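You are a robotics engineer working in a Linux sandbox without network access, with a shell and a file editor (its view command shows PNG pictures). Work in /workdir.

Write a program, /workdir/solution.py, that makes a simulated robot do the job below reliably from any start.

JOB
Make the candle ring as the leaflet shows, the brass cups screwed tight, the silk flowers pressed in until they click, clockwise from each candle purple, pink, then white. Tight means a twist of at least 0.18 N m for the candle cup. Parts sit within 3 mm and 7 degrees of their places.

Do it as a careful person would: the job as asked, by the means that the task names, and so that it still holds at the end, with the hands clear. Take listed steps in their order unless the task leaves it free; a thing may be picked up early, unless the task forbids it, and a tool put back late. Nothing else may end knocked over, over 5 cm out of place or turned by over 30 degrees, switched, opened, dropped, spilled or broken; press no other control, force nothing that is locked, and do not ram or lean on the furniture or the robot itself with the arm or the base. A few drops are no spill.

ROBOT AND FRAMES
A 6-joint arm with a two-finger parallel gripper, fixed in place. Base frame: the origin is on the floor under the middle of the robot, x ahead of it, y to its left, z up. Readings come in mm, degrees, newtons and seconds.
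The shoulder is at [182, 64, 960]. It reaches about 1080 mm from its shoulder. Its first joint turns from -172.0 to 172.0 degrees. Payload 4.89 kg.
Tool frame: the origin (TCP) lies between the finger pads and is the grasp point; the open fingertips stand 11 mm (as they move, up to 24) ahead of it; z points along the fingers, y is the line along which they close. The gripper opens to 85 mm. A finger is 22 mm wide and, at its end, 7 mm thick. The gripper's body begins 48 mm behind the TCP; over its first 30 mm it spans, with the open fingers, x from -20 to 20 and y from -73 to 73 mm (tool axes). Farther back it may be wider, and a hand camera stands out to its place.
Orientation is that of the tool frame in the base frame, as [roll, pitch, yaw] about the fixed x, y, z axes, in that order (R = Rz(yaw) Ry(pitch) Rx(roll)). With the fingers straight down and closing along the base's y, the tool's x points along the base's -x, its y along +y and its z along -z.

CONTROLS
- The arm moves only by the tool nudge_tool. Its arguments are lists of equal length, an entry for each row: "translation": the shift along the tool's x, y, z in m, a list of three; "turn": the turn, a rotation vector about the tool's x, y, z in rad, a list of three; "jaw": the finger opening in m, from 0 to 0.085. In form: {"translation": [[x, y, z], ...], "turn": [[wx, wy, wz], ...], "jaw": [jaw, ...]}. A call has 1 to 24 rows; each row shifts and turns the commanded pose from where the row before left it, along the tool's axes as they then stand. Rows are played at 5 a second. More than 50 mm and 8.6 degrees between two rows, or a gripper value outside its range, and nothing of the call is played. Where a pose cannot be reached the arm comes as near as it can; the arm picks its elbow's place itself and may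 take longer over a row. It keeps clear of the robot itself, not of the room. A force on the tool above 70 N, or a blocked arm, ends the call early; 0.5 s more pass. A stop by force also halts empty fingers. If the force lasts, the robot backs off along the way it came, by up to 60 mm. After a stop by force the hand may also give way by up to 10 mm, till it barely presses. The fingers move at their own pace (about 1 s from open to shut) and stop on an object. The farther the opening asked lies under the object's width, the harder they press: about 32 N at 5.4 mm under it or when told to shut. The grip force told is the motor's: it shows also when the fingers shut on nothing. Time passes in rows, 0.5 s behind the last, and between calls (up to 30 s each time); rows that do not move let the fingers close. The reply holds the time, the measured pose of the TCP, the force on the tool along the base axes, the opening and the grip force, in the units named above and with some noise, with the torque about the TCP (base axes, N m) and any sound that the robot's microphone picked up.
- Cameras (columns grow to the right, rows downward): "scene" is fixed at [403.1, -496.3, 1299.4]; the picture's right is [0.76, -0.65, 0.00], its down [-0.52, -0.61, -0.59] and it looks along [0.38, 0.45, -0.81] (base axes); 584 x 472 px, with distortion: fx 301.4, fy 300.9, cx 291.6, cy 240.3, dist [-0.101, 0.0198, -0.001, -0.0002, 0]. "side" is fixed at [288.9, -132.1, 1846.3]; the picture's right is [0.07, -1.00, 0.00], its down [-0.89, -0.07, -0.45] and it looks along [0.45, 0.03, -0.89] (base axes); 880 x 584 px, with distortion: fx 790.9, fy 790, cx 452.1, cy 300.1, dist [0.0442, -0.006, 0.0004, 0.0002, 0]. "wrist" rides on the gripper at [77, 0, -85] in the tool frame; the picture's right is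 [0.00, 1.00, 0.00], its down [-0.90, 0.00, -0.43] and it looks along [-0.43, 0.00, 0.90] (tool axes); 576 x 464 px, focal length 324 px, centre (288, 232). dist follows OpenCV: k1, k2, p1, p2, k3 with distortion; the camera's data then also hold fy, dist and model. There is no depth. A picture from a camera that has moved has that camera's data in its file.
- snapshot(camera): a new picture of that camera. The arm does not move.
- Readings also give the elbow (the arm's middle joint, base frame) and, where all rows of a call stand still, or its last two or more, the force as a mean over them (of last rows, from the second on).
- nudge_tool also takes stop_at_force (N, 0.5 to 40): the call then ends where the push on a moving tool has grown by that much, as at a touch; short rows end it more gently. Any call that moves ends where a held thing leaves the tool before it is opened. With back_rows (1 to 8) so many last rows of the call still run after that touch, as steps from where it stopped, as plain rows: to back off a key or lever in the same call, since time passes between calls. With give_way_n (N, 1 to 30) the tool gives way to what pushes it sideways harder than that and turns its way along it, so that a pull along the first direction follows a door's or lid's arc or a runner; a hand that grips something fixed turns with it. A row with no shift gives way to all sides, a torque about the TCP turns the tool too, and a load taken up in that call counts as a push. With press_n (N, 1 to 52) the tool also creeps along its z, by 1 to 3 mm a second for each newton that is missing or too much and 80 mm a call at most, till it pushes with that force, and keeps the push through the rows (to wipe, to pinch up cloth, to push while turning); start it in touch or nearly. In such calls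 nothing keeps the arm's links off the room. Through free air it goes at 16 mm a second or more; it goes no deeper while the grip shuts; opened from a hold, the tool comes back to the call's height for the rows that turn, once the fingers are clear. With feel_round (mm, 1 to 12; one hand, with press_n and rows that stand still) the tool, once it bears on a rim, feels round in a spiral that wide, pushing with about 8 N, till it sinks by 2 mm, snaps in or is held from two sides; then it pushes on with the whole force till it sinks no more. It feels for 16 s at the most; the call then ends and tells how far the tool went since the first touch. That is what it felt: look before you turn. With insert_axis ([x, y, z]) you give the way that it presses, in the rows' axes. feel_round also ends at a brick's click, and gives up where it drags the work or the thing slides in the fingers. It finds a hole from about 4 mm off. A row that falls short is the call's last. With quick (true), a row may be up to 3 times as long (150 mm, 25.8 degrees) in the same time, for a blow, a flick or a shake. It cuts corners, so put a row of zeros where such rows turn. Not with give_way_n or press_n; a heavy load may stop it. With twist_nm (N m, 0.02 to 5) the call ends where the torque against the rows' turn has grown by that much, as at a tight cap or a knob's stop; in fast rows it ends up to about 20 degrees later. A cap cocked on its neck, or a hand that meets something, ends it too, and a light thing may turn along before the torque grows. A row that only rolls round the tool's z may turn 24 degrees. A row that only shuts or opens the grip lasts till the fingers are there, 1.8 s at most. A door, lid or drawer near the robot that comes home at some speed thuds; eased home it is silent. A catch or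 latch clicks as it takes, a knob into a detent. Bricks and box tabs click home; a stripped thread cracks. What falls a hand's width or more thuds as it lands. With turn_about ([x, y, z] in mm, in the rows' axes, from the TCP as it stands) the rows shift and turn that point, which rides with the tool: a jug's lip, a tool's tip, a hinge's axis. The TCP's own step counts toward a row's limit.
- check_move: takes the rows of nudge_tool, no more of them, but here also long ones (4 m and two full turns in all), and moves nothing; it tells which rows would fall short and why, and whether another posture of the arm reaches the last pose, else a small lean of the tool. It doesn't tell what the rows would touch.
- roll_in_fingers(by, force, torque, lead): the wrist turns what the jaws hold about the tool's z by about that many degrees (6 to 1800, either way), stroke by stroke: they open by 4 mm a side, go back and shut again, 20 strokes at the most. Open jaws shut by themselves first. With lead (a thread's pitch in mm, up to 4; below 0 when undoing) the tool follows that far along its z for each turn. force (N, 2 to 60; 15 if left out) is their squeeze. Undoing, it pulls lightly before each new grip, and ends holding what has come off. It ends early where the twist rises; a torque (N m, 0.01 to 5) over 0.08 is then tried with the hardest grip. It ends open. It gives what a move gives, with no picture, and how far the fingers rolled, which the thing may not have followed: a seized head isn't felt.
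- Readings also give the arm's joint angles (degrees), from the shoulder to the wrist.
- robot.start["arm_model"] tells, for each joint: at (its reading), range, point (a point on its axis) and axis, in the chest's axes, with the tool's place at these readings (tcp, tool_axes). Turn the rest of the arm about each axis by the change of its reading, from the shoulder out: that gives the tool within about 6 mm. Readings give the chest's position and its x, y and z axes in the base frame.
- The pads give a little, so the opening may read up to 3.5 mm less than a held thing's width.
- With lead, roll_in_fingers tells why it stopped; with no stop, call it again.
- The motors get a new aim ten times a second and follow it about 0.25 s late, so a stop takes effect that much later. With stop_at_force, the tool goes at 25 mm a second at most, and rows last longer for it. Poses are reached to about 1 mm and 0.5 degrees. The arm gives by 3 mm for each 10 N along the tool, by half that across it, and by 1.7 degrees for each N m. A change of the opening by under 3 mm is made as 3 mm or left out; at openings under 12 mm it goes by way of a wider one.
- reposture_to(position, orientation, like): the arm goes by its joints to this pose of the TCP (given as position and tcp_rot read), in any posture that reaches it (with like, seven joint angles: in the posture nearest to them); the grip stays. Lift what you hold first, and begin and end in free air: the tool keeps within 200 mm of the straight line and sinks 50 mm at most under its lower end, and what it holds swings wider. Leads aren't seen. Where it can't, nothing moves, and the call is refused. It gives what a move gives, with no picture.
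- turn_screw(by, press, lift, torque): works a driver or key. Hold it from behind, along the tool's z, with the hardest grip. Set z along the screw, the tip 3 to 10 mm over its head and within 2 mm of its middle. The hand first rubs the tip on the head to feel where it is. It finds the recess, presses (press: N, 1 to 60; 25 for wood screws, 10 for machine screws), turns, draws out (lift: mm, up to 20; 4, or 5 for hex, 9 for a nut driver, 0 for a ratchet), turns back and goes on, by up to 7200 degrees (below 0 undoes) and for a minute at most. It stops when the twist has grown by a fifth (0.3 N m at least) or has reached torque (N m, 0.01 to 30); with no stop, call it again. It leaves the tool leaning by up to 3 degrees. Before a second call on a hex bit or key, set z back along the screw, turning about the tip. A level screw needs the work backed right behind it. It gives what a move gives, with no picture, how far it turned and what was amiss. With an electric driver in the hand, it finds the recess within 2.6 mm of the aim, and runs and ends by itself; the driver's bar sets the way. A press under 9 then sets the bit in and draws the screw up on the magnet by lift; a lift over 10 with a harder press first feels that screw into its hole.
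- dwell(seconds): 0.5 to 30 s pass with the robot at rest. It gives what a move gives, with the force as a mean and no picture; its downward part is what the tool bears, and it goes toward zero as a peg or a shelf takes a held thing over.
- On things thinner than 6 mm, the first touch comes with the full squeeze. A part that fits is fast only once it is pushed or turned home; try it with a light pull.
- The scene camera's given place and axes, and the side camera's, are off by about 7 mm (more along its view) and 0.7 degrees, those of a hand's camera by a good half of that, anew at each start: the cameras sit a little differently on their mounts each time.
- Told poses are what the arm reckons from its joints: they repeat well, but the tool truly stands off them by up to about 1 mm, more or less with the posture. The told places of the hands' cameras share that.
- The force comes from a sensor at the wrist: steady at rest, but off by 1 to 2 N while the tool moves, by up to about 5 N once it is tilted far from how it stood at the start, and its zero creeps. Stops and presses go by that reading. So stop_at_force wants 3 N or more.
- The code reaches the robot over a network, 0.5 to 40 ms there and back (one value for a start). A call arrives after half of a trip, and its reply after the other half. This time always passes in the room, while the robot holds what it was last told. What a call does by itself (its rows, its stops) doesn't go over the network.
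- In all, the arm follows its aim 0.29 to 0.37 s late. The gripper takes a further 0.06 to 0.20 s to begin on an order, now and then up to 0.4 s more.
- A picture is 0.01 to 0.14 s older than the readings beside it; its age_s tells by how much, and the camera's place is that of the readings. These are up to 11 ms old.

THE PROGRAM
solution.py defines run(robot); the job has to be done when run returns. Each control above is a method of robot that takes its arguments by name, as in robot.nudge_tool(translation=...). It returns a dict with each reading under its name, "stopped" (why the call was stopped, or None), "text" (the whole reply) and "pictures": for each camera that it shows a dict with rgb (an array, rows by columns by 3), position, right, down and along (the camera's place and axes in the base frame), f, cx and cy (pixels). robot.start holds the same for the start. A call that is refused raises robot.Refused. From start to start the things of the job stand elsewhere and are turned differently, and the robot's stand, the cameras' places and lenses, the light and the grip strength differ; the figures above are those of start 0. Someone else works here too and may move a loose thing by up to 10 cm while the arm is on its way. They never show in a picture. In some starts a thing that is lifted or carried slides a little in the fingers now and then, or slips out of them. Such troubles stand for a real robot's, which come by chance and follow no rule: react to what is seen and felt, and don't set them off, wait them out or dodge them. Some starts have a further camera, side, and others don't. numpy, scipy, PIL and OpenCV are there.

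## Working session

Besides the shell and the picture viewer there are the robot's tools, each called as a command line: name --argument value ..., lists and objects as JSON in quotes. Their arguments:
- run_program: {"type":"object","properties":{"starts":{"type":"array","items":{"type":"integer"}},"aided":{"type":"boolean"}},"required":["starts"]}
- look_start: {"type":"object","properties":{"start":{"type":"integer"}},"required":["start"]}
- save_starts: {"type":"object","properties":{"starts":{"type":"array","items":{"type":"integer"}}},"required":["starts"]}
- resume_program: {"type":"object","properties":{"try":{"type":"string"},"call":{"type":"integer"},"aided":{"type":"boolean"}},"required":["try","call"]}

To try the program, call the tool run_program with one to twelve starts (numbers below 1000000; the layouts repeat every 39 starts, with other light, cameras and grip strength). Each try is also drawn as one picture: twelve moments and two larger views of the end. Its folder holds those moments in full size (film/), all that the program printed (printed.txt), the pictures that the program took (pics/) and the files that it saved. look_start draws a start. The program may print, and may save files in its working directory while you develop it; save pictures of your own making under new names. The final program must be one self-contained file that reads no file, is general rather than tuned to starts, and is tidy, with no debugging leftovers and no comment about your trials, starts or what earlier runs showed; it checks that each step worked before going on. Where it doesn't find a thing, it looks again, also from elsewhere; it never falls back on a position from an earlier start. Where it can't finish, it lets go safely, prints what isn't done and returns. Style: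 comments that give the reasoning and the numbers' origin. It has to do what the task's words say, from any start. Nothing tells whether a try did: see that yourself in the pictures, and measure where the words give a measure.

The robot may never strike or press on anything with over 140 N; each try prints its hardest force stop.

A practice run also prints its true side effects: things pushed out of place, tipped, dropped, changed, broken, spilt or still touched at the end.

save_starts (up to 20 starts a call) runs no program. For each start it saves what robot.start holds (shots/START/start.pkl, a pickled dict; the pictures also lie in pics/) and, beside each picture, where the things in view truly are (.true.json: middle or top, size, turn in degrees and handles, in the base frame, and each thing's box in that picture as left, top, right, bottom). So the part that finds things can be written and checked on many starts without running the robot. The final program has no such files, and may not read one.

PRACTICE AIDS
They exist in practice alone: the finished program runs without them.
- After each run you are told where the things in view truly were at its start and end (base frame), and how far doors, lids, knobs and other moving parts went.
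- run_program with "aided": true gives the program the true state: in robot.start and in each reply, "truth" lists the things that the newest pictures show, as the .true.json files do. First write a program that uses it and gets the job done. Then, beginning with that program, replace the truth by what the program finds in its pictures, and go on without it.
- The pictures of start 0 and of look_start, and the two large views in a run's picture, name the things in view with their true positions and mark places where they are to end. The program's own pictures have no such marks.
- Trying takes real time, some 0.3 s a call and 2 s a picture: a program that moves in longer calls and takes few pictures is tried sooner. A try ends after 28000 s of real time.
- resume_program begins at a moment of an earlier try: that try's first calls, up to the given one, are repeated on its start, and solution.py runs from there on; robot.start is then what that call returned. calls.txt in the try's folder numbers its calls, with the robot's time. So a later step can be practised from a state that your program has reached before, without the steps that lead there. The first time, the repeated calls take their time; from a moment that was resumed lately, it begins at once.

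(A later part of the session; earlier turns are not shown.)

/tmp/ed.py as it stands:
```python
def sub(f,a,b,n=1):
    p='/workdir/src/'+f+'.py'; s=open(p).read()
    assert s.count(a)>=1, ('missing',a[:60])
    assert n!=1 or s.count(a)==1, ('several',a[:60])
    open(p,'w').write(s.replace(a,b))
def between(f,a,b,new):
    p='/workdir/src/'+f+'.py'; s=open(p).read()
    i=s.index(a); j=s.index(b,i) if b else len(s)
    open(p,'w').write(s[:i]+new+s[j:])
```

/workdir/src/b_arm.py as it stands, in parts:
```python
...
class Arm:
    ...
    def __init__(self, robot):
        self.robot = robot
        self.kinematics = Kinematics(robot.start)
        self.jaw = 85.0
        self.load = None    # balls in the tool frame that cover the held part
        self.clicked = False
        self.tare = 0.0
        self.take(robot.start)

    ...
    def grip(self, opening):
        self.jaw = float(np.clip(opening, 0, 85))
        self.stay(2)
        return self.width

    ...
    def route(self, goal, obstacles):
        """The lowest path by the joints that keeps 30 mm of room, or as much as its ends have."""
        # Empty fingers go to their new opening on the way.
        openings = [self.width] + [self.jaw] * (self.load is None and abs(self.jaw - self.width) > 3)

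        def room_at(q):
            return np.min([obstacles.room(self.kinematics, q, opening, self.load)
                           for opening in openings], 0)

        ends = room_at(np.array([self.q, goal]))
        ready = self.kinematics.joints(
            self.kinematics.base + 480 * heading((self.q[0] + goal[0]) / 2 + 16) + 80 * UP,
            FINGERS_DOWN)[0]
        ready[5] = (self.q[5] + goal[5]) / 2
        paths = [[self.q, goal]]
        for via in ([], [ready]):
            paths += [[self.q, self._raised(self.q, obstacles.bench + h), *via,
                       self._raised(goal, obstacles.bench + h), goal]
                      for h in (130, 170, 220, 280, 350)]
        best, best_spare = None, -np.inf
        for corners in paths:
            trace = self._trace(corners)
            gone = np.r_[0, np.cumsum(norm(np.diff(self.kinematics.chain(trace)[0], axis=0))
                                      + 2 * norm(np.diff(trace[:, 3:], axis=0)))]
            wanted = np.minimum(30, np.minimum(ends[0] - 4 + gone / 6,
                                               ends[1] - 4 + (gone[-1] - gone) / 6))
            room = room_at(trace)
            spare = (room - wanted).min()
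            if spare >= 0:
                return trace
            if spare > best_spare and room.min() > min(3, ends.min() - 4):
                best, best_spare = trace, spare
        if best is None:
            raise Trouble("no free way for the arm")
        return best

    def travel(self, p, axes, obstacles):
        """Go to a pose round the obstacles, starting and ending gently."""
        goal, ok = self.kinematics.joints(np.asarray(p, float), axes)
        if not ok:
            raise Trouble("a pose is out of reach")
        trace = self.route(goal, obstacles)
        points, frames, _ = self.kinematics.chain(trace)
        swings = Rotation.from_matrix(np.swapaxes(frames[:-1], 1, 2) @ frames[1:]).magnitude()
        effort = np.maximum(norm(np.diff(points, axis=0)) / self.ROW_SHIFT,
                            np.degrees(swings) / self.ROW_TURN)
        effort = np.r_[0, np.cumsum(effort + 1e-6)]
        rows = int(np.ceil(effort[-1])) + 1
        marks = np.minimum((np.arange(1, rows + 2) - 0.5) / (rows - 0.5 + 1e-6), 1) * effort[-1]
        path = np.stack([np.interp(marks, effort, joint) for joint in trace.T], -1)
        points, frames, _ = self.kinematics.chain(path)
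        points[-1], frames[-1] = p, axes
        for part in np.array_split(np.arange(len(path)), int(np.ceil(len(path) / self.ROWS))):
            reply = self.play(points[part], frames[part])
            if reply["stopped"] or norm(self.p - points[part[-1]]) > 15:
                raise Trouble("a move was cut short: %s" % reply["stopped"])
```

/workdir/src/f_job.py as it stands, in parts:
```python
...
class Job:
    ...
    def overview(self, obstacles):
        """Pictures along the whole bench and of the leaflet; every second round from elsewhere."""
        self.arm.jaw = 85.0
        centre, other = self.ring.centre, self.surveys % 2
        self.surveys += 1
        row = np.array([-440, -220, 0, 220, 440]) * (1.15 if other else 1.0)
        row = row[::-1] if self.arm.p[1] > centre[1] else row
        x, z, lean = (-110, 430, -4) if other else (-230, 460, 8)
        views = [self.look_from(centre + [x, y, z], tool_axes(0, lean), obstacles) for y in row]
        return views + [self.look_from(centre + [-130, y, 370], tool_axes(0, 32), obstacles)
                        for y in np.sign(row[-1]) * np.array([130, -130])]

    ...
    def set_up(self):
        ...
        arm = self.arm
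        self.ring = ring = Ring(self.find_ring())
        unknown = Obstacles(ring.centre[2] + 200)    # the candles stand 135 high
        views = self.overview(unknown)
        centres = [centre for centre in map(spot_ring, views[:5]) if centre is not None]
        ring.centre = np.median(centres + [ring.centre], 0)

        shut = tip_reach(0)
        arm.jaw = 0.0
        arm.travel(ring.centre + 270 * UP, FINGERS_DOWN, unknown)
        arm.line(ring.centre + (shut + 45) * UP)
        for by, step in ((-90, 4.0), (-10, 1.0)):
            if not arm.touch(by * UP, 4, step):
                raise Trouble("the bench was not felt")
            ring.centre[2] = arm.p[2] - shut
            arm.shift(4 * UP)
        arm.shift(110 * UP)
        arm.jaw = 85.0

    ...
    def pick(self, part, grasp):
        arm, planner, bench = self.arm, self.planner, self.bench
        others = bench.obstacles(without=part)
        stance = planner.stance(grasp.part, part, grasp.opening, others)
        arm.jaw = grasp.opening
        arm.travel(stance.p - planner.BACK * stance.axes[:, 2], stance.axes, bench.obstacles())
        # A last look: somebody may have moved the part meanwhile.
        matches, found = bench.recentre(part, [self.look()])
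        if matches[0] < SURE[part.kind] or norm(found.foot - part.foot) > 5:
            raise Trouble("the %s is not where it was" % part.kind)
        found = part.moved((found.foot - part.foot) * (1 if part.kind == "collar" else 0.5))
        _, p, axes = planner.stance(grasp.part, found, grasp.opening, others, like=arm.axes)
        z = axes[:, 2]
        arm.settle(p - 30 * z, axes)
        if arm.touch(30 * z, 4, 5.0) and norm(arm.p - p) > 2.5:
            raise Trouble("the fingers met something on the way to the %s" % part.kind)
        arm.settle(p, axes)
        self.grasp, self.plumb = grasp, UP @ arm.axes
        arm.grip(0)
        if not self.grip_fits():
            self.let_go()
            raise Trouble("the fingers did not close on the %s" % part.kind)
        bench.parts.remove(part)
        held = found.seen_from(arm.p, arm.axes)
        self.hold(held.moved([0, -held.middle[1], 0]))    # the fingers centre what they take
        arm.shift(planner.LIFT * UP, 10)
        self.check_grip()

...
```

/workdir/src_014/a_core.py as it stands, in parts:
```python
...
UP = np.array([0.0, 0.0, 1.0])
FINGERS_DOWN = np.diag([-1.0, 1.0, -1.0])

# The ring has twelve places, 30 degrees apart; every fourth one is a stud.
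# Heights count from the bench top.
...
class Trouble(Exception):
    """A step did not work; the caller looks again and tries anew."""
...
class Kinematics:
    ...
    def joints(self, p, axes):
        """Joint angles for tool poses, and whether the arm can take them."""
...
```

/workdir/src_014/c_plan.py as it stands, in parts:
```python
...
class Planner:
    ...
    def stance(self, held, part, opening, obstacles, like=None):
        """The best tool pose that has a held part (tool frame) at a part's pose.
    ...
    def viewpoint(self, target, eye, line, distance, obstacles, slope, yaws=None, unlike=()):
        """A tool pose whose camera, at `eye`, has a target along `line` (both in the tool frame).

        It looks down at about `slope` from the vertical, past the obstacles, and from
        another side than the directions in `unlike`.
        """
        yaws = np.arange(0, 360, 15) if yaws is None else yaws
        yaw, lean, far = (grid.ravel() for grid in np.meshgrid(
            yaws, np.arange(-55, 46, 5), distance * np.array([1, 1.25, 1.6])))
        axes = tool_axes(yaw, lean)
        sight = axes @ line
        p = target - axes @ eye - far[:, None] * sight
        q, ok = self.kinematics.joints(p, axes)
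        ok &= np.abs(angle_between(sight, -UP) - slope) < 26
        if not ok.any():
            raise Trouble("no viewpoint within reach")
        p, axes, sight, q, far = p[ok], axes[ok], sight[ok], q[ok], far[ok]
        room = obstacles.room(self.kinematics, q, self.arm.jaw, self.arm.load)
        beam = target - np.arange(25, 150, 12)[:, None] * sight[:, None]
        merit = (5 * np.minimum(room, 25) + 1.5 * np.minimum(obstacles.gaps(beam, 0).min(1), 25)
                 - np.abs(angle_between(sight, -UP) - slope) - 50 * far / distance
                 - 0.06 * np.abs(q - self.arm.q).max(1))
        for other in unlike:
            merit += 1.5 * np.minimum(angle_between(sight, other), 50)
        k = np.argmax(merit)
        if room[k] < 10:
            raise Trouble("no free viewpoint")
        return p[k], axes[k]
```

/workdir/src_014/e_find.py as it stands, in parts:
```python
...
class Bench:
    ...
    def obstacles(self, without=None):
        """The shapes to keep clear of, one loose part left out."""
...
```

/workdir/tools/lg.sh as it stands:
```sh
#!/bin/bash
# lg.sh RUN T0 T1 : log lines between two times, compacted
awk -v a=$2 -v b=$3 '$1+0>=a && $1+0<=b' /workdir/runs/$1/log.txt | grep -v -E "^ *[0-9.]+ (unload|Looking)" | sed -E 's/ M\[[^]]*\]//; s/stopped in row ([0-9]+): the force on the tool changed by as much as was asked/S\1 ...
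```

```bash
cd /workdir && cat > /tmp/e1.py <<'E'
exec(open('/workdir/tools/ed.py').read())
between('b_arm','        # Empty fingers go to their new opening on the way.','        ready = self.kinematics.joints(','''        ends = obstacles.room(self.kinematics, np.array([self.q, goal]), self.width, self.load)
''')
sub('b_arm','room = room_at(trace)','room = obstacles.room(self.kinematics, trace, self.width, self.load)')
sub('b_arm','''    def travel(self, p, axes, obstacles):
        """Go to a pose round the obstacles, starting and ending gently."""
''','''    def travel(self, p, axes, obstacles, opening=OPEN):
        """Go to a pose round the obstacles, starting and ending gently.

        Empty fingers end at the given opening. They close before the move or open
        after it, so that the hand has one shape all the way.
        """
''')
sub('b_arm','''        trace = self.route(goal, obstacles)
''','''        if self.load is None and opening < self.jaw:
            self.grip(opening)
        trace = self.route(goal, obstacles)
''')
sub('b_arm','''                raise Trouble("a move was cut short: %s" % reply["stopped"])
''','''                raise Trouble("a move was cut short: %s" % reply["stopped"])
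        if self.load is None and opening > self.jaw:
            self.grip(opening)
''')
sub('b_arm','self.jaw = 85.0','self.jaw = OPEN')
sub('b_arm','np.clip(opening, 0, 85)','np.clip(opening, 0, OPEN)')
sub('a_core','''FINGERS_DOWN = np.diag([-1.0, 1.0, -1.0])
''','''FINGERS_DOWN = np.diag([-1.0, 1.0, -1.0])
OPEN = 85.0
''')
sub('c_plan','''        room = obstacles.room(self.kinematics, q, self.arm.jaw, self.arm.load)
''','''        load = self.arm.load
        room = obstacles.room(self.kinematics, q, OPEN if load is None else self.arm.width, load)
''')
sub('f_job','''        self.arm.jaw = 85.0
''','',2)
sub('f_job','''        arm.jaw = 85.0
''','',2)
sub('f_job','''        arm.jaw = 0.0
        arm.travel(ring.centre + 270 * UP, FINGERS_DOWN, unknown)
''','''        arm.travel(ring.centre + 270 * UP, FINGERS_DOWN, unknown, 0.0)
''')
sub('f_job','''        arm.jaw = grasp.opening
        arm.travel(stance.p - planner.BACK * stance.axes[:, 2], stance.axes, bench.obstacles())
''','''        arm.travel(stance.p - planner.BACK * stance.axes[:, 2], stance.axes, bench.obstacles(),
                   grasp.opening)
''')
sub('f_job','''        arm.jaw = 0.0
        arm.travel(p, axes, obstacles)
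''','''        arm.travel(p, axes, obstacles, 0.0)
''')
E
python /tmp/e1.py; grep -n "jaw" src/f_job.py src/c_plan.py; ./build.sh src/dev2.py; tools/lg.sh 014_start39 99 197 200;  tools/lg.sh 014_start39 1168 1274 200
```

```text
src/f_job.py:356:                arm.jaw = self.grasp.opening
 106.2 fit (collar [651.94 325.2 745.2 ] (V18 V19)) -> ([0.52 0.59] <collar [652.4 322.2 739.2] t0.0 y0>) 
 106.2 recentre (<collar [652.4 322.2 739.2] t0.0 y0> (V18 V19)) -> ([0.51 0.59] <collar [651.7 322.7 739.2] t0.0 y0>) 
 109.2 recentre (<collar [651.7 322.7 739.2] t0.0 y0> (V20)) -> ([0.55] <collar [651.8 322. 739.2] t0.0 y0>) 
 117.9 pick (<collar [651.7 322.7 739.2] t0.0 y0> <G sl0 w22>) w19.9 held <collar [-0.1 -0. 32.8] t179.9 y180> 
 122.5 track (V21 <collar [755.1 -61. 928.3] t34.9 y-90>) -> True [755.8 -54.9] 56.65 
 122.5 gauge () -> 1.39 V21 held [-0.5 -1.4 32.8] ax [ -0.1 0. -57.3] 
 124.4 reply [ 808.3 -155.6 846.4] F[0.1, 0.0, 0.3] w0.0 ['stopped in row 7: the held thing left the tool']
 124.4 ! hover (<collar [ 807.4 -157.7 761.2] t0.0 y0> 52.00 ) a move was cut short: stopped in row 7: the held thing left the tool
 124.4 ! insert (4) a move was cut short: stopped in row 7: the held thing left the tool
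 124.4 ! fit_part (collar 4) a move was cut short: stopped in row 7: the held thing left the tool
 127.8 recover () 
 146.7 track (V24) -> True [756.6 -54.5] 56.69 
 146.7 follow (V24) 
 146.7 survey ((V22 V23 V24 V25 V26 V27) ) -> True V28 0.73<candle [793.6 180.5 747.2] t0.0 y0> 0.73<candle [791.6 260.5 747.2] t0.0 y0> 0.72<candle [791.6 338.5 747.2] t0.0 y0> 0.60<collar [747.6 -62
 157.4 fit (collar [747.6 -62.04 745.2 ] (V29 V30)) -> ([0.58 0.61] <collar [747.6 -64. 739.2] t0.0 y0>) 
 157.4 recentre (<collar [747.6 -64. 739.2] t0.0 y0> (V29 V30)) -> ([0.59 0.61] <collar [748.5 -63.2 739.2] t0.0 y0>) 
 160.8 recentre (<collar [748.5 -63.2 739.2] t0.0 y0> (V31)) -> ([0.58] <collar [749.3 -62.8 739.2] t0.0 y0>) 
 170.8 pick (<collar [748.5 -63.2 739.2] t0.0 y0> <G sl0 w22>) w21.1 held <collar [-0. -0. 32.4] t179.9 y0> 
 173.4 track (V32 <collar [757.2 -49. 930.3] t35.0 y75>) -> True [757. -55.3] 56.66 
 173.4 gauge () -> 1.10 V32 held [-0.1 -1.1 32.4] ax [ 0.1 0. -57.3] 
 175.9 hover (<collar [ 808.6 -158. 761.2] t0.0 y0> 52.00 ) -> <S 7.6 [ 807.7 -157.4 793.6] z[-0. -0. -1.]> 
 175.9 track (V33 <collar [ 809. -158. 811.7] t0.2 y-154>) -> True [757.7 -54.9] 56.79 
 184.2 touch ([ -0. -0. -33.] 3.50 1.50) -> True [ 809. -157.4 811.8] F[0.8, -0.3, 0.2] w21.1 ['S11'] 
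 191.7 reply [ 809.6 -156.2 792.7] F[-0.3, -0.5, 0.0] w20.4 ['went: [0.6, 0.8, -0.9]', 'stopped in row 2: it sank and bears again, or is held from two sides']
 191.7 feel_for_hole (4 9) [ 809.6 -156.2 792.7] F[-0.3, -0.5, 0.0] w20.4 ['went: [0.6, 0.8, -0.9]', 'stopped in row 2: it sank and bears again, or is held from two sides'] 
 191.7 insert (4) -> True 
 193.3 touch ([-0. -0. -6.] 8 1.00) -> True [ 809.5 -156.3 792.6] F[-0.2, -0.3, 0.3] w20.4 ['S6'] 
 196.2 fit_part (collar 4) 
1175.0 fit (white [ 646.6 -482.54 763.03] (V104 V105)) -> ([0.72 0.77] <white [ 657.9 -513.3 793. ] t133.8 y106>) 
1175.0 regrasp (<white [ 657.9 -513.3 793. ] t133.8 y106> <white [ 652.9 -103.1 763.2] t0.0 y0> ([680.97 182.89 739.2 ] [755.97 -57.11 739.2 ] [680.97 257.89 739.2 ] [635.97 122.89 739.2 ]) ) -> (<G s
1182.2 recentre (<white [ 657.9 -513.3 793. ] t133.8 y106> (V106)) -> ([0.78] <white [ 658.4 -512.3 793. ] t133.8 y106>) 
1193.0 pick (<white [ 657.9 -513.3 793. ] t133.8 y106> <G sl90 w12>) w12.8 held <white [17.6 0.1 19.9] t90.0 y-180> 
1196.3 reply [ 775.7 -250.4 936. ] F[-0.2, 0.1, -0.3] w0.0 ['heard: thud', 'stopped in row 13: the held thing left the tool']
1196.3 ! hover (<white [681. 294.4 740.9] t58.0 y-90> 30 ) a move was cut short: stopped in row 13: the held thing left the tool
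1196.3 ! put_down (<white [681. 294.4 740.9] t58.0 y-90>) a move was cut short: stopped in row 13: the held thing left the tool
1196.3 ! fit_part (white 7) a move was cut short: stopped in row 13: the held thing left the tool
1198.9 recover () 
1216.3 track (V109) -> True [755.4 -52.3] 56.36 
1216.3 follow (V109) 
1216.3 survey ((V107 V108 V109 V110 V111 V112) ) -> True V113 0.74<candle [790.9 180.2 747.2] t0.0 y0> 0.71<candle [792.9 260.2 747.2] t0.0 y0> 0.70<candle [792.9 340.2 747.2] t0.0 y0> 0.77<white [ 87
1228.2 fit (white [ 842.9 -344.83 763.73] (V114 V115)) -> ([0.78 0.75] <white [ 882.8 -358.4 741.9] t61.8 y162>) 
1237.7 recentre (<white [ 882.8 -358.4 741.9] t61.8 y162> (V116)) -> ([0.75] <white [ 882.8 -357.4 741.9] t61.8 y162>) 
1250.9 pick (<white [ 882.8 -358.4 741.9] t61.8 y162> <G sl30 w52>) w48.4 held <white [20.7 0.1 47.7] t150.5 y-180> 
1253.8 track (V117 <white [750.8 -53.5 929.2] t54.4 y-165>) -> True [755.8 -52.2] 56.43 
1253.8 gauge () -> 1.34 V117 held [21.9 0.3 48.4] ax [-30.1 -0.6 -48.8] 
1258.3 hover (<white [ 652.8 -103.4 763.2] t0.0 y0> 46.00 ) -> <S 39.8 [649.5 -97.5 815.9] z[ 0.3 -0.5 -0.9]> 
1258.3 track (V118 <white [ 651.8 -104.9 808.9] t0.3 y51>) -> True [754.8 -53.2] 56.55 
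1266.4 touch ([ -0. -0. -27.] 3.50 1.50) -> True [649.1 -98.5 827.9] F[0.1, 0.8, -0.2] w48.4 ['S10'] 
1269.3 reply [648.2 -99.1 816.8] F[-1.0, -0.3, 0.2] w48.4 ['went: [-0.8, -0.5, -0.6]', 'heard: snap', 'stopped in row 2: it sank and bears again, or is held from two sides']
1269.3 feel_for_hole (3 15) [648.2 -99.1 816.8] F[-1.0, -0.3, 0.2] w48.4 ['went: [-0.8, -0.5, -0.6]', 'heard: snap', 'stopped in row 2: it sank and bears again, or is held from two sides'] 
1269.3 insert (7) -> True 
1273.1 fit_part (white 7) 
```

run_program --starts '[40,42,43,44,45,47,48,49,51,52,56,69]'

```text
start 40: the program ran to its end; ended at 950 s after 496 calls; force stops 0; side effects: none; picture: runs/015_start40/film.png
truly, at the start (base frame, mm): moss ring middle [736.0, -116.0, 761.0], turned -91.0 degrees; leaf collar middle [607.0, 103.0, 746.0], turned -90.0 degrees; dinner candle middle [796.0, 277.0, 811.0], turned -86.0 degrees; leaf collar middle [697.0, 274.0, 746.0], turned -70.0 degrees; dinner candle middle [801.0, 198.0, 811.0], turned -86.0 degrees; leaf collar middle [724.0, 390.0, 746.0], turned -5.0 degrees; dinner candle middle [806.0, 118.0, 811.0], turned -86.0 degrees; candle cup middle [899.0, 116.0, 754.0], turned 124.0 degrees; candle cup middle [884.0, 286.0, 754.0], turned -170.0 degrees; candle cup middle [726.0, 184.0, 754.0], turned 151.0 degrees; silk chrysanthemum middle [622.0, -322.0, 767.0], turned -90.0 degrees; silk chrysanthemum middle [942.0, -406.0, 761.0], turned -98.0 degrees; silk chrysanthemum middle [929.0, -535.0, 761.0], turned -164.0 degrees; silk rose middle [622.0, -406.0, 777.0], turned -90.0 degrees; silk rose middle [607.0, -597.0, 771.0], turned 30.0 degrees; silk rose middle [851.0, -369.0, 771.0], turned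 60.0 degrees
truly, at the end (base frame, mm): moss ring middle [690.0, 67.0, 761.0], turned 15.0 degrees; leaf collar middle [661.0, 176.0, 768.0], turned 34.0 degrees; dinner candle middle [817.0, 339.0, 811.0], turned -40.0 degrees; leaf collar middle [802.0, 35.0, 768.0], turned 135.0 degrees; dinner candle middle [878.0, 287.0, 811.0], turned -40.0 degrees; leaf collar middle [609.0, -16.0, 768.0], turned 39.0 degrees; dinner candle middle [939.0, 234.0, 811.0], turned -40.0 degrees; candle cup middle [802.0, 36.0, 795.0], turned 160.0 degrees; candle cup middle [832.0, 474.0, 754.0], turned 107.0 degrees; candle cup middle [661.0, 177.0, 792.0], turned 53.0 degrees; silk chrysanthemum middle [637.0, -369.0, 767.0], turned -108.0 degrees; silk chrysanthemum middle [942.0, -406.0, 761.0], turned -98.0 degrees; silk chrysanthemum middle [929.0, -535.0, 761.0], turned -164.0 degrees; silk rose middle [611.0, -448.0, 777.0], turned -109.0 degrees; silk rose middle [607.0, -597.0, 771.0], turned 30.0 degrees; silk rose middle [870.0, -432.0, 756.0], turned -167.0 degrees
Looking again: the arm did not get to its pose.
Looking again: the ring's places are not in sight.
Looking again: the ring's places are not in sight.
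Looking again: the cup is not where it was.
Looking again: the cup is not where it was.
Looking again: the ring's places are not in sight.
Looking again: the ring's places are not in sight.
Stopped: a step failed 7 times.
Not fitted: cup at place 4, cup at place 8, pink at place 2, pink at place 6, pink at place 10, purple at place 1, purple at place 5, purple at place 9, white at place 3, white at place 7, white at place 11, candle at place 0, candle at place 4, candle at place 8

start 42: the program ran to its end; ended at 505 s after 297 calls; force stops 0; side effects: none; picture: runs/015_start42/film.png
truly, at the start (base frame, mm): moss ring middle [768.0, -6.0, 761.0], turned -88.0 degrees; leaf collar middle [611.0, 208.0, 746.0], turned -93.0 degrees; dinner candle middle [792.0, 371.0, 811.0], turned -92.0 degrees; leaf collar middle [898.0, 286.0, 746.0], turned 56.0 degrees; dinner candle middle [789.0, 291.0, 811.0], turned -92.0 degrees; leaf collar middle [618.0, 384.0, 746.0], turned 1.0 degrees; dinner candle middle [787.0, 211.0, 811.0], turned -92.0 degrees; candle cup middle [702.0, 196.0, 754.0], turned -156.0 degrees; candle cup middle [599.0, 516.0, 754.0], turned 179.0 degrees; candle cup middle [680.0, 309.0, 754.0], turned -151.0 degrees; silk chrysanthemum middle [622.0, -222.0, 767.0], turned -90.0 degrees; silk chrysanthemum middle [692.0, -519.0, 761.0], turned 116.0 degrees; silk chrysanthemum middle [907.0, -379.0, 761.0], turned -172.0 degrees; silk rose middle [622.0, -306.0, 777.0], turned -90.0 degrees; silk rose middle [594.0, -469.0, 771.0], turned -64.0 degrees; silk rose middle [865.0, -265.0, 771.0], turned 106.0 degrees
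truly, at the end (base frame, mm): moss ring middle [601.0, 358.0, 777.0], turned -53.0 degrees; leaf collar middle [690.0, 424.0, 801.0], turned -19.0 degrees; dinner candle middle [820.0, 523.0, 811.0], turned -107.0 degrees; leaf collar middle [494.0, 401.0, 772.0], turned 96.0 degrees; dinner candle middle [797.0, 445.0, 811.0], turned -109.0 degrees; leaf collar middle [612.0, 242.0, 778.0], turned 3.0 degrees; dinner candle middle [773.0, 369.0, 811.0], turned -98.0 degrees; candle cup middle [687.0, 422.0, 827.0], turned 8.0 degrees; candle cup middle [599.0, 548.0, 754.0], turned 89.0 degrees; candle cup middle [620.0, 493.0, 754.0], turned 107.0 degrees; silk chrysanthemum middle [622.0, -222.0, 767.0], turned -90.0 degrees; silk chrysanthemum middle [692.0, -519.0, 761.0], turned 116.0 degrees; silk chrysanthemum middle [907.0, -379.0, 761.0], turned -172.0 degrees; silk rose middle [622.0, -306.0, 777.0], turned -90.0 degrees; silk rose middle [594.0, -469.0, 771.0], turned -64.0 degrees; silk rose middle [865.0, -265.0, 771.0], turned 106.0 degrees
Looking again: the arm did not get to its pose.
Looking again: the ring is not in sight.
Looking again: the ring is not in sight.
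Looking again: the ring is not in sight.
Looking again: the ring is not in sight.
Looking again: the ring is not in sight.
Looking again: the ring is not in sight.
Stopped: a step failed 7 times.
Not fitted: cup at place 0, cup at place 4, cup at place 8, pink at place 2, pink at place 6, pink at place 10, purple at place 1, purple at place 5, purple at place 9, white at place 3, white at place 7, white at place 11, candle at place 0, candle at place 4, candle at place 8

start 43: the program ran to its end; ended at 1577 s after 731 calls; force stops 0; side effects: none; picture: runs/015_start43/film.png
truly, at the start (base frame, mm): moss ring middle [722.0, -57.0, 761.0], turned -90.0 degrees; leaf collar middle [573.0, 166.0, 746.0], turned -93.0 degrees; dinner candle middle [738.0, 331.0, 811.0], turned -92.0 degrees; leaf collar middle [610.0, 270.0, 746.0], turned -86.0 degrees; dinner candle middle [735.0, 251.0, 811.0], turned -92.0 degrees; leaf collar middle [613.0, 452.0, 746.0], turned 152.0 degrees; dinner candle middle [731.0, 171.0, 811.0], turned -92.0 degrees; candle cup middle [860.0, 143.0, 754.0], turned 79.0 degrees; candle cup middle [568.0, 354.0, 754.0], turned -177.0 degrees; candle cup middle [943.0, 186.0, 754.0], turned -60.0 degrees; silk chrysanthemum middle [550.0, -264.0, 767.0], turned -92.0 degrees; silk chrysanthemum middle [629.0, -349.0, 767.0], turned -92.0 degrees; silk chrysanthemum middle [640.0, -508.0, 761.0], turned -94.0 degrees; silk rose middle [548.0, -348.0, 777.0], turned -92.0 degrees; silk rose middle [551.0, -561.0, 771.0], turned -91.0 degrees; silk rose middle [715.0, -272.0, 777.0], turned -92.0 degrees
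truly, at the end (base frame, mm): moss ring middle [718.0, -56.0, 761.0], turned -89.0 degrees; leaf collar middle [833.0, -55.0, 768.0], turned -77.0 degrees; dinner candle middle [658.0, 43.0, 851.0], turned -130.0 degrees; leaf collar middle [661.0, -157.0, 768.0], turned -98.0 degrees; dinner candle middle [661.0, -157.0, 851.0], turned -129.0 degrees; leaf collar middle [659.0, 42.0, 768.0], turned 97.0 degrees; dinner candle middle [832.0, -55.0, 851.0], turned -93.0 degrees; candle cup middle [660.0, -157.0, 792.0], turned 85.0 degrees; candle cup middle [832.0, -55.0, 792.0], turned 94.0 degrees; candle cup middle [658.0, 42.0, 792.0], turned -71.0 degrees; silk chrysanthemum middle [617.0, -116.0, 785.0], turned 87.0 degrees; silk chrysanthemum middle [716.0, 58.0, 785.0], turned -168.0 degrees; silk chrysanthemum middle [817.0, -112.0, 785.0], turned -60.0 degrees; silk rose middle [776.0, -157.0, 795.0], turned -113.0 degrees; silk rose middle [775.0, 44.0, 795.0], turned -54.0 degrees; silk rose middle [602.0, -59.0, 795.0], turned -133.0 degrees
Looking again: the fingers met something on the way to the white.
The candle ring is complete.

start 44: the program ran to its end; ended at 1045 s after 451 calls; force stops 0; side effects: none; picture: runs/015_start44/film.png
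truly, at the start (base frame, mm): moss ring middle [657.0, -110.0, 761.0], turned -91.0 degrees; leaf collar middle [598.0, 117.0, 746.0], turned -84.0 degrees; dinner candle middle [684.0, 298.0, 811.0], turned -90.0 degrees; leaf collar middle [505.0, 286.0, 746.0], turned -23.0 degrees; dinner candle middle [684.0, 218.0, 811.0], turned -90.0 degrees; leaf collar middle [561.0, 420.0, 746.0], turned -50.0 degrees; dinner candle middle [684.0, 138.0, 811.0], turned -90.0 degrees; candle cup middle [881.0, 229.0, 754.0], turned 134.0 degrees; candle cup middle [597.0, 207.0, 754.0], turned -154.0 degrees; candle cup middle [684.0, 405.0, 754.0], turned 94.0 degrees; silk chrysanthemum middle [522.0, -322.0, 767.0], turned -90.0 degrees; silk chrysanthemum middle [530.0, -600.0, 761.0], turned 179.0 degrees; silk chrysanthemum middle [686.0, -486.0, 767.0], turned -90.0 degrees; silk rose middle [522.0, -406.0, 777.0], turned -90.0 degrees; silk rose middle [604.0, -488.0, 777.0], turned -90.0 degrees; silk rose middle [686.0, -324.0, 777.0], turned -90.0 degrees
truly, at the end (base frame, mm): moss ring middle [792.0, 13.0, 779.0], turned -124.0 degrees; leaf collar middle [688.0, -37.0, 788.0], turned 175.0 degrees; dinner candle middle [683.0, 301.0, 811.0], turned -90.0 degrees; leaf collar middle [886.0, -51.0, 772.0], turned -101.0 degrees; dinner candle middle [684.0, 221.0, 811.0], turned -90.0 degrees; leaf collar middle [800.0, 127.0, 799.0], turned -83.0 degrees; dinner candle middle [682.0, 145.0, 812.0], turned -91.0 degrees; candle cup middle [801.0, 124.0, 823.0], turned -175.0 degrees; candle cup middle [887.0, -54.0, 796.0], turned 166.0 degrees; candle cup middle [689.0, -40.0, 812.0], turned 93.0 degrees; silk chrysanthemum middle [522.0, -322.0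, 767.0], turned -90.0 degrees; silk chrysanthemum middle [530.0, -600.0, 761.0], turned 179.0 degrees; silk chrysanthemum middle [686.0, -486.0, 767.0], turned -90.0 degrees; silk rose middle [522.0, -406.0, 777.0], turned -90.0 degrees; silk rose middle [604.0, -488.0, 777.0], turned -90.0 degrees; silk rose middle [686.0, -324.0, 777.0], turned -90.0 degrees
Looking again: the arm did not get to its pose.
Looking again: the ring's places are not in sight.
Looking again: the ring's places are not in sight.
Looking again: the ring's places are not in sight.
Looking again: the ring's places are not in sight.
Looking again: the ring's places are not in sight.
Looking again: the ring's places are not in sight.
Stopped: a step failed 7 times.
Not fitted: cup at place 8, pink at place 2, pink at place 6, pink at place 10, purple at place 1, purple at place 5, purple at place 9, white at place 3, white at place 7, white at place 11, candle at place 0, candle at place 4, candle at place 8

start 45: the program ran to its end; ended at 1845 s after 878 calls; force stops 0; side effects: none; picture: runs/015_start45/film.png
truly, at the start (base frame, mm): moss ring middle [659.0, -102.0, 761.0], turned -91.0 degrees; leaf collar middle [544.0, 103.0, 746.0], turned -94.0 degrees; dinner candle middle [692.0, 292.0, 811.0], turned -89.0 degrees; leaf collar middle [521.0, 240.0, 746.0], turned -91.0 degrees; dinner candle middle [692.0, 212.0, 811.0], turned -89.0 degrees; leaf collar middle [609.0, 391.0, 746.0], turned 145.0 degrees; dinner candle middle [693.0, 132.0, 811.0], turned -89.0 degrees; candle cup middle [812.0, 245.0, 754.0], turned 79.0 degrees; candle cup middle [620.0, 106.0, 754.0], turned -118.0 degrees; candle cup middle [622.0, 212.0, 754.0], turned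 -114.0 degrees; silk chrysanthemum middle [522.0, -322.0, 767.0], turned -90.0 degrees; silk chrysanthemum middle [782.0, -350.0, 761.0], turned 97.0 degrees; silk chrysanthemum middle [686.0, -486.0, 767.0], turned -90.0 degrees; silk rose middle [522.0, -406.0, 777.0], turned -90.0 degrees; silk rose middle [789.0, -526.0, 771.0], turned 84.0 degrees; silk rose middle [840.0, -433.0, 771.0], turned 94.0 degrees
truly, at the end (base frame, mm): moss ring middle [658.0, -102.0, 761.0], turned -90.0 degrees; leaf collar middle [772.0, -102.0, 768.0], turned -138.0 degrees; dinner candle middle [599.0, -2.0, 851.0], turned -127.0 degrees; leaf collar middle [599.0, -201.0, 768.0], turned -165.0 degrees; dinner candle middle [599.0, -201.0, 851.0], turned -134.0 degrees; leaf collar middle [598.0, -3.0, 768.0], turned 145.0 degrees; dinner candle middle [771.0, -101.0, 851.0], turned -97.0 degrees; candle cup middle [599.0, -2.0, 792.0], turned -164.0 degrees; candle cup middle [771.0, -102.0, 792.0], turned 110.0 degrees; candle cup middle [599.0, -202.0, 792.0], turned 109.0 degrees; silk chrysanthemum middle [556.0, -160.0, 785.0], turned 88.0 degrees; silk chrysanthemum middle [755.0, -160.0, 785.0], turned 85.0 degrees; silk chrysanthemum middle [657.0, 13.0, 785.0], turned -125.0 degrees; silk rose middle [714.0, -200.0, 795.0], turned 26.0 degrees; silk rose middle [712.0, -2.0, 795.0], turned 100.0 degrees; silk rose middle [541.0, -101.0, 795.0], turned 73.0 degrees
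Looking again: the cup is not where it was.
Looking again: the white is not where it was.
Looking again: the white is not where it was.
Looking again: the white is not where it was.
The candle ring is complete.

start 47: the program ran to its end; ended at 914 s after 407 calls; force stops 0; side effects: none; picture: runs/015_start47/film.png
truly, at the start (base frame, mm): moss ring middle [738.0, -16.0, 761.0], turned -89.0 degrees; leaf collar middle [647.0, 203.0, 746.0], turned -88.0 degrees; dinner candle middle [770.0, 369.0, 811.0], turned -84.0 degrees; leaf collar middle [673.0, 306.0, 746.0], turned -107.0 degrees; dinner candle middle [779.0, 290.0, 811.0], turned -84.0 degrees; leaf collar middle [876.0, 402.0, 746.0], turned 179.0 degrees; dinner candle middle [788.0, 210.0, 811.0], turned -84.0 degrees; candle cup middle [582.0, 413.0, 754.0], turned -34.0 degrees; candle cup middle [676.0, 415.0, 754.0], turned 179.0 degrees; candle cup middle [687.0, 489.0, 754.0], turned 89.0 degrees; silk chrysanthemum middle [622.0, -223.0, 767.0], turned -90.0 degrees; silk chrysanthemum middle [703.0, -305.0, 767.0], turned -90.0 degrees; silk chrysanthemum middle [984.0, -233.0, 761.0], turned -77.0 degrees; silk rose middle [622.0, -306.0, 777.0], turned -90.0 degrees; silk rose middle [993.0, -347.0, 771.0], turned 53.0 degrees; silk rose middle [800.0, -510.0, 771.0], turned -104.0 degrees
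truly, at the end (base frame, mm): moss ring middle [693.0, 117.0, 773.0], turned -102.0 degrees; leaf collar middle [804.0, 93.0, 785.0], turned -118.0 degrees; dinner candle middle [777.0, 383.0, 811.0], turned -68.0 degrees; leaf collar middle [615.0, 32.0, 770.0], turned -135.0 degrees; dinner candle middle [806.0, 308.0, 811.0], turned -68.0 degrees; leaf collar middle [654.0, 226.0, 783.0], turned 174.0 degrees; dinner candle middle [836.0, 234.0, 811.0], turned -69.0 degrees; candle cup middle [802.0, 92.0, 809.0], turned 173.0 degrees; candle cup middle [613.0, 30.0, 794.0], turned 56.0 degrees; candle cup middle [653.0, 224.0, 809.0], turned -87.0 degrees; silk chrysanthemum middle [622.0, -223.0, 767.0], turned -90.0 degrees; silk chrysanthemum middle [703.0, -305.0, 767.0], turned -90.0 degrees; silk chrysanthemum middle [984.0, -233.0, 761.0], turned -77.0 degrees; silk rose middle [622.0, -306.0, 777.0], turned -90.0 degrees; silk rose middle [993.0, -347.0, 771.0], turned 53.0 degrees; silk rose middle [800.0, -510.0, 771.0], turned -104.0 degrees
Looking again: the arm did not get to its pose.
Looking again: the ring's places are not in sight.
Looking again: the ring's places are not in sight.
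Looking again: the ring's places are not in sight.
Looking again: the ring's places are not in sight.
Looking again: the ring's places are not in sight.
Looking again: the ring's places are not in sight.
Stopped: a step failed 7 times.
Not fitted: cup at place 8, pink at place 2, pink at place 6, pink at place 10, purple at place 1, purple at place 5, purple at place 9, white at place 3, white at place 7, white at place 11, candle at place 0, candle at place 4, candle at place 8

start 48: the program ran to its end; ended at 1505 s after 669 calls; force stops 0; side effects: none; picture: runs/015_start48/film.png
truly, at the start (base frame, mm): moss ring middle [656.0, 63.0, 761.0], turned -89.0 degrees; leaf collar middle [881.0, 248.0, 746.0], turned 171.0 degrees; dinner candle middle [671.0, 459.0, 811.0], turned -90.0 degrees; leaf collar middle [553.0, 356.0, 746.0], turned -88.0 degrees; dinner candle middle [671.0, 379.0, 811.0], turned -90.0 degrees; leaf collar middle [519.0, 483.0, 746.0], turned -120.0 degrees; dinner candle middle [671.0, 299.0, 811.0], turned -90.0 degrees; candle cup middle [623.0, 580.0, 754.0], turned 179.0 degrees; candle cup middle [549.0, 263.0, 754.0], turned 166.0 degrees; candle cup middle [756.0, 403.0, 754.0], turned -87.0 degrees; silk chrysanthemum middle [522.0, -172.0, 767.0], turned -90.0 degrees; silk chrysanthemum middle [800.0, -425.0, 761.0], turned -128.0 degrees; silk chrysanthemum middle [726.0, -163.0, 761.0], turned -44.0 degrees; silk rose middle [522.0, -256.0, 777.0], turned -90.0 degrees; silk rose middle [583.0, -472.0, 771.0], turned 173.0 degrees; silk rose middle [803.0, -253.0, 771.0], turned -18.0 degrees
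truly, at the end (base frame, mm): moss ring middle [654.0, 64.0, 761.0], turned -89.0 degrees; leaf collar middle [593.0, 162.0, 768.0], turned -173.0 degrees; dinner candle middle [593.0, 162.0, 851.0], turned -137.0 degrees; leaf collar middle [767.0, 66.0, 768.0], turned -96.0 degrees; dinner candle middle [598.0, -37.0, 851.0], turned -105.0 degrees; leaf collar middle [598.0, -37.0, 768.0], turned -150.0 degrees; dinner candle middle [767.0, 66.0, 851.0], turned -83.0 degrees; candle cup middle [598.0, -37.0, 792.0], turned 133.0 degrees; candle cup middle [768.0, 66.0, 792.0], turned 142.0 degrees; candle cup middle [593.0, 162.0, 792.0], turned -138.0 degrees; silk chrysanthemum middle [650.0, 179.0, 785.0], turned -25.0 degrees; silk chrysanthemum middle [554.0, 3.0, 785.0], turned 120.0 degrees; silk chrysanthemum middle [753.0, 9.0, 785.0], turned 16.0 degrees; silk rose middle [713.0, -36.0, 795.0], turned -130.0 degrees; silk rose middle [537.0, 60.0, 795.0], turned 172.0 degrees; silk rose middle [708.0, 166.0, 795.0], turned 35.0 degrees
The candle ring is complete.

start 49: the program ran to its end; ended at 552 s after 321 calls; force stops 0; side effects: none; picture: runs/015_start49/film.png
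truly, at the start (base frame, mm): moss ring middle [704.0, -100.0, 761.0], turned -90.0 degrees; leaf collar middle [602.0, 134.0, 746.0], turned -86.0 degrees; dinner candle middle [724.0, 316.0, 811.0], turned -82.0 degrees; leaf collar middle [625.0, 241.0, 746.0], turned -41.0 degrees; dinner candle middle [736.0, 237.0, 811.0], turned -82.0 degrees; leaf collar middle [630.0, 394.0, 746.0], turned -72.0 degrees; dinner candle middle [747.0, 158.0, 811.0], turned -82.0 degrees; candle cup middle [804.0, 387.0, 754.0], turned -40.0 degrees; candle cup middle [858.0, 237.0, 754.0], turned 129.0 degrees; candle cup middle [523.0, 347.0, 754.0], turned 162.0 degrees; silk chrysanthemum middle [533.0, -314.0, 761.0], turned -44.0 degrees; silk chrysanthemum middle [654.0, -395.0, 767.0], turned -90.0 degrees; silk chrysanthemum middle [870.0, -309.0, 761.0], turned 96.0 degrees; silk rose middle [782.0, -563.0, 771.0], turned 81.0 degrees; silk rose middle [665.0, -578.0, 771.0], turned -101.0 degrees; silk rose middle [834.0, -435.0, 771.0], turned -25.0 degrees
truly, at the end (base frame, mm): moss ring middle [704.0, -99.0, 761.0], turned -90.0 degrees; leaf collar middle [819.0, -99.0, 768.0], turned -124.0 degrees; dinner candle middle [724.0, 316.0, 811.0], turned -82.0 degrees; leaf collar middle [669.0, -169.0, 768.0], turned -100.0 degrees; dinner candle middle [736.0, 237.0, 811.0], turned -82.0 degrees; leaf collar middle [646.0, -199.0, 770.0], turned -147.0 degrees; dinner candle middle [747.0, 158.0, 811.0], turned -82.0 degrees; candle cup middle [804.0, 387.0, 754.0], turned -40.0 degrees; candle cup middle [858.0, 237.0, 754.0], turned 129.0 degrees; candle cup middle [523.0, 347.0, 754.0], turned 162.0 degrees; silk chrysanthemum middle [533.0, -314.0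, 761.0], turned -44.0 degrees; silk chrysanthemum middle [654.0, -395.0, 767.0], turned -90.0 degrees; silk chrysanthemum middle [870.0, -309.0, 761.0], turned 96.0 degrees; silk rose middle [782.0, -563.0, 771.0], turned 81.0 degrees; silk rose middle [665.0, -578.0, 771.0], turned -101.0 degrees; silk rose middle [834.0, -435.0, 771.0], turned -25.0 degrees
Looking again: a move was cut short: stopped in row 7: the held thing left the tool; the commanded pose is now the measured one.
Looking again: no collar was found.
Looking again: no collar was found.
Looking again: no collar was found.
Looking again: no collar was found.
Looking again: no collar was found.
Looking again: no collar was found.
Looking again: no collar was found.
Stopped: a step failed 7 times.
Not fitted: collar at place 8, cup at place 0, cup at place 4, cup at place 8, pink at place 2, pink at place 6, pink at place 10, purple at place 1, purple at place 5, purple at place 9, white at place 3, white at place 7, white at place 11, candle at place 0, candle at place 4, candle at place 8

start 51: the program ran to its end; ended at 1084 s after 568 calls; force stops 0; side effects: none; picture: runs/015_start51/film.png
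truly, at the start (base frame, mm): moss ring middle [704.0, 50.0, 761.0], turned -90.0 degrees; leaf collar middle [602.0, 265.0, 746.0], turned -77.0 degrees; dinner candle middle [755.0, 439.0, 811.0], turned -93.0 degrees; leaf collar middle [603.0, 367.0, 746.0], turned 12.0 degrees; dinner candle middle [751.0, 359.0, 811.0], turned -93.0 degrees; leaf collar middle [634.0, 487.0, 746.0], turned -115.0 degrees; dinner candle middle [747.0, 279.0, 811.0], turned -93.0 degrees; candle cup middle [681.0, 256.0, 754.0], turned -128.0 degrees; candle cup middle [837.0, 282.0, 754.0], turned 129.0 degrees; candle cup middle [685.0, 388.0, 754.0], turned -103.0 degrees; silk chrysanthemum middle [817.0, -315.0, 761.0], turned -25.0 degrees; silk chrysanthemum middle [654.0, -255.0, 767.0], turned -90.0 degrees; silk chrysanthemum middle [735.0, -337.0, 767.0], turned -90.0 degrees; silk rose middle [553.0, -457.0, 771.0], turned -105.0 degrees; silk rose middle [654.0, -338.0, 777.0], turned -90.0 degrees; silk rose middle [841.0, -192.0, 771.0], turned 141.0 degrees
truly, at the end (base frame, mm): moss ring middle [657.0, 308.0, 761.0], turned 8.0 degrees; leaf collar middle [642.0, 421.0, 768.0], turned 6.0 degrees; dinner candle middle [807.0, 619.0, 811.0], turned -121.0 degrees; leaf collar middle [764.0, 264.0, 768.0], turned 64.0 degrees; dinner candle middle [766.0, 551.0, 811.0], turned -121.0 degrees; leaf collar middle [567.0, 237.0, 768.0], turned -61.0 degrees; dinner candle middle [724.0, 482.0, 811.0], turned -117.0 degrees; candle cup middle [643.0, 421.0, 792.0], turned 73.0 degrees; candle cup middle [868.0, 331.0, 755.0], turned -92.0 degrees; candle cup middle [764.0, 263.0, 794.0], turned -82.0 degrees; silk chrysanthemum middle [817.0, -315.0,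 761.0], turned -25.0 degrees; silk chrysanthemum middle [654.0, -255.0, 767.0], turned -90.0 degrees; silk chrysanthemum middle [735.0, -337.0, 767.0], turned -90.0 degrees; silk rose middle [553.0, -457.0, 771.0], turned -105.0 degrees; silk rose middle [654.0, -338.0, 777.0], turned -90.0 degrees; silk rose middle [841.0, -192.0, 771.0], turned 141.0 degrees
Looking again: no room to take the cup.
Looking again: the arm did not get to its pose.
Looking again: the cup is not where it was.
Looking again: the cup is not where it was.
Looking again: the ring's places are not in sight.
Looking again: the ring is not in sight.
Looking again: the ring's places are not in sight.
Looking again: the ring is not in sight.
Stopped: a step failed 7 times.
Not fitted: cup at place 4, cup at place 8, pink at place 2, pink at place 6, pink at place 10, purple at place 1, purple at place 5, purple at place 9, white at place 3, white at place 7, white at place 11, candle at place 0, candle at place 4, candle at place 8

start 52: the program ran to its end; ended at 430 s after 253 calls; force stops 0; side effects: none; picture: runs/015_start52/film.png
truly, at the start (base frame, mm): moss ring middle [641.0, -54.0, 761.0], turned -89.0 degrees; leaf collar middle [532.0, 158.0, 746.0], turned -92.0 degrees; dinner candle middle [700.0, 358.0, 811.0], turned -89.0 degrees; leaf collar middle [519.0, 301.0, 746.0], turned -87.0 degrees; dinner candle middle [701.0, 278.0, 811.0], turned -89.0 degrees; leaf collar middle [541.0, 429.0, 746.0], turned 108.0 degrees; dinner candle middle [701.0, 198.0, 811.0], turned -89.0 degrees; candle cup middle [624.0, 291.0, 754.0], turned -151.0 degrees; candle cup middle [849.0, 190.0, 754.0], turned -97.0 degrees; candle cup middle [606.0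, 195.0, 754.0], turned 34.0 degrees; silk chrysanthemum middle [574.0, -575.0, 761.0], turned -150.0 degrees; silk chrysanthemum middle [470.0, -518.0, 761.0], turned -164.0 degrees; silk chrysanthemum middle [686.0, -436.0, 767.0], turned -90.0 degrees; silk rose middle [522.0, -356.0, 777.0], turned -90.0 degrees; silk rose middle [691.0, -567.0, 771.0], turned 99.0 degrees; silk rose middle [686.0, -274.0, 777.0], turned -90.0 degrees
truly, at the end (base frame, mm): moss ring middle [641.0, -54.0, 761.0], turned -89.0 degrees; leaf collar middle [754.0, -52.0, 768.0], turned -70.0 degrees; dinner candle middle [700.0, 358.0, 811.0], turned -89.0 degrees; leaf collar middle [585.0, -155.0, 768.0], turned -117.0 degrees; dinner candle middle [701.0, 278.0, 811.0], turned -89.0 degrees; leaf collar middle [653.0, 264.0, 764.0], turned -52.0 degrees; dinner candle middle [702.0, 198.0, 811.0], turned -89.0 degrees; candle cup middle [620.0, 280.0, 754.0], turned -91.0 degrees; candle cup middle [849.0, 190.0, 754.0], turned -97.0 degrees; candle cup middle [606.0, 195.0, 754.0], turned 34.0 degrees; silk chrysanthemum middle [574.0, -575.0, 761.0], turned -150.0 degrees; silk chrysanthemum middle [470.0, -518.0, 761.0], turned -164.0 degrees; silk chrysanthemum middle [686.0, -436.0, 767.0], turned -90.0 degrees; silk rose middle [522.0, -356.0, 777.0], turned -90.0 degrees; silk rose middle [691.0, -567.0, 771.0], turned 99.0 degrees; silk rose middle [686.0, -274.0, 777.0], turned -90.0 degrees
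Looking again: a move was cut short: stopped in row 10: the held thing left the tool; the commanded pose is now the measured one.
Looking again: the collar is not where it was.
Looking again: the collar is not where it was.
Looking again: the fingers did not close on the collar.
Looking again: no room to take the collar.
Looking again: no room to take the collar.
Looking again: no room to take the collar.
Stopped: a step failed 7 times.
Not fitted: collar at place 8, cup at place 0, cup at place 4, cup at place 8, pink at place 2, pink at place 6, pink at place 10, purple at place 1, purple at place 5, purple at place 9, white at place 3, white at place 7, white at place 11, candle at place 0, candle at place 4, candle at place 8

start 56: the program ran to its end; ended at 1637 s after 738 calls; force stops 0; side effects: none; picture: runs/015_start56/film.png
truly, at the start (base frame, mm): moss ring middle [704.0, 50.0, 761.0], turned -90.0 degrees; leaf collar middle [949.0, 352.0, 746.0], turned -148.0 degrees; dinner candle middle [718.0, 430.0, 811.0], turned -81.0 degrees; leaf collar middle [597.0, 332.0, 746.0], turned -110.0 degrees; dinner candle middle [731.0, 351.0, 811.0], turned -81.0 degrees; leaf collar middle [570.0, 582.0, 746.0], turned -171.0 degrees; dinner candle middle [744.0, 272.0, 811.0], turned -81.0 degrees; candle cup middle [538.0, 467.0, 754.0], turned 90.0 degrees; candle cup middle [640.0, 455.0, 754.0], turned -114.0 degrees; candle cup middle [648.0, 540.0, 754.0], turned -100.0 degrees; silk chrysanthemum middle [558.0, -160.0, 767.0], turned -96.0 degrees; silk chrysanthemum middle [612.0, -444.0, 761.0], turned 30.0 degrees; silk chrysanthemum middle [770.0, -464.0, 761.0], turned -140.0 degrees; silk rose middle [550.0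, -243.0, 777.0], turned -96.0 degrees; silk rose middle [817.0, -249.0, 771.0], turned 89.0 degrees; silk rose middle [836.0, -169.0, 771.0], turned 152.0 degrees
truly, at the end (base frame, mm): moss ring middle [705.0, 52.0, 761.0], turned -90.0 degrees; leaf collar middle [646.0, -48.0, 768.0], turned -145.0 degrees; dinner candle middle [646.0, 151.0, 851.0], turned -118.0 degrees; leaf collar middle [819.0, 51.0, 768.0], turned -103.0 degrees; dinner candle middle [645.0, -48.0, 851.0], turned -93.0 degrees; leaf collar middle [646.0, 150.0, 768.0], turned 121.0 degrees; dinner candle middle [818.0, 52.0, 851.0], turned -88.0 degrees; candle cup middle [818.0, 51.0, 792.0], turned 50.0 degrees; candle cup middle [645.0, -48.0, 792.0], turned 175.0 degrees; candle cup middle [646.0, 151.0, 792.0], turned 85.0 degrees; silk chrysanthemum middle [703.0, 167.0, 785.0], turned -39.0 degrees; silk chrysanthemum middle [803.0, -6.0, 785.0], turned -83.0 degrees; silk chrysanthemum middle [603.0, -6.0, 785.0], turned 72.0 degrees; silk rose middle [761.0, -50.0, 795.0], turned -139.0 degrees; silk rose middle [759.0, 150.0, 795.0], turned 142.0 degrees; silk rose middle [588.0, 50.0, 795.0], turned -164.0 degrees
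Looking again: the pink is not where it was.
The candle ring is complete.

start 69: the program ran to its end; ended at 751 s after 386 calls; force stops 0; side effects: none; picture: runs/015_start69/film.png
truly, at the start (base frame, mm): moss ring middle [804.0, 0.0, 761.0], turned -90.0 degrees; leaf collar middle [688.0, 240.0, 746.0], turned -89.0 degrees; dinner candle middle [820.0, 372.0, 811.0], turned -84.0 degrees; leaf collar middle [707.0, 342.0, 746.0], turned 68.0 degrees; dinner candle middle [829.0, 292.0, 811.0], turned -84.0 degrees; leaf collar middle [970.0, 236.0, 746.0], turned -106.0 degrees; dinner candle middle [838.0, 213.0, 811.0], turned -84.0 degrees; candle cup middle [650.0, 464.0, 754.0], turned 38.0 degrees; candle cup middle [891.0, 479.0, 754.0], turned 159.0 degrees; candle cup middle [712.0, 433.0, 754.0], turned 9.0 degrees; silk chrysanthemum middle [653.0, -205.0, 767.0], turned -90.0 degrees; silk chrysanthemum middle [898.0, -437.0, 761.0], turned 166.0 degrees; silk chrysanthemum middle [705.0, -508.0, 761.0], turned -4.0 degrees; silk rose middle [653.0, -288.0, 777.0], turned -90.0 degrees; silk rose middle [735.0, -370.0, 777.0], turned -90.0 degrees; silk rose middle [817.0, -206.0, 777.0], turned -90.0 degrees
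truly, at the end (base frame, mm): moss ring middle [814.0, 201.0, 761.0], turned -160.0 degrees; leaf collar middle [853.0, 93.0, 768.0], turned 155.0 degrees; dinner candle middle [837.0, 436.0, 811.0], turned -43.0 degrees; leaf collar middle [701.0, 222.0, 768.0], turned -70.0 degrees; dinner candle middle [895.0, 381.0, 811.0], turned -43.0 degrees; leaf collar middle [887.0, 290.0, 768.0], turned -177.0 degrees; dinner candle middle [954.0, 326.0, 811.0], turned -43.0 degrees; candle cup middle [852.0, 94.0, 792.0], turned 19.0 degrees; candle cup middle [891.0, 479.0, 754.0], turned 159.0 degrees; candle cup middle [700.0, 223.0, 795.0], turned 127.0 degrees; silk chrysanthemum middle [653.0, -205.0, 767.0], turned -90.0 degrees; silk chrysanthemum middle [898.0, -437.0, 761.0], turned 166.0 degrees; silk chrysanthemum middle [705.0, -508.0, 761.0], turned -4.0 degrees; silk rose middle [653.0, -288.0, 777.0], turned -90.0 degrees; silk rose middle [735.0, -370.0, 777.0], turned -90.0 degrees; silk rose middle [817.0, -206.0, 777.0], turned -90.0 degrees
Looking again: the arm did not get to its pose.
Looking again: the cup is not where it was.
Looking again: the cup is not where it was.
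Looking again: the cup is not where it was.
Looking again: the cup is not where it was.
Looking again: the cup is not where it was.
Looking again: the cup is not where it was.
Stopped: a step failed 7 times.
Not fitted: cup at place 4, cup at place 8, pink at place 2, pink at place 6, pink at place 10, purple at place 1, purple at place 5, purple at place 9, white at place 3, white at place 7, white at place 11, candle at place 0, candle at place 4, candle at place 8
```

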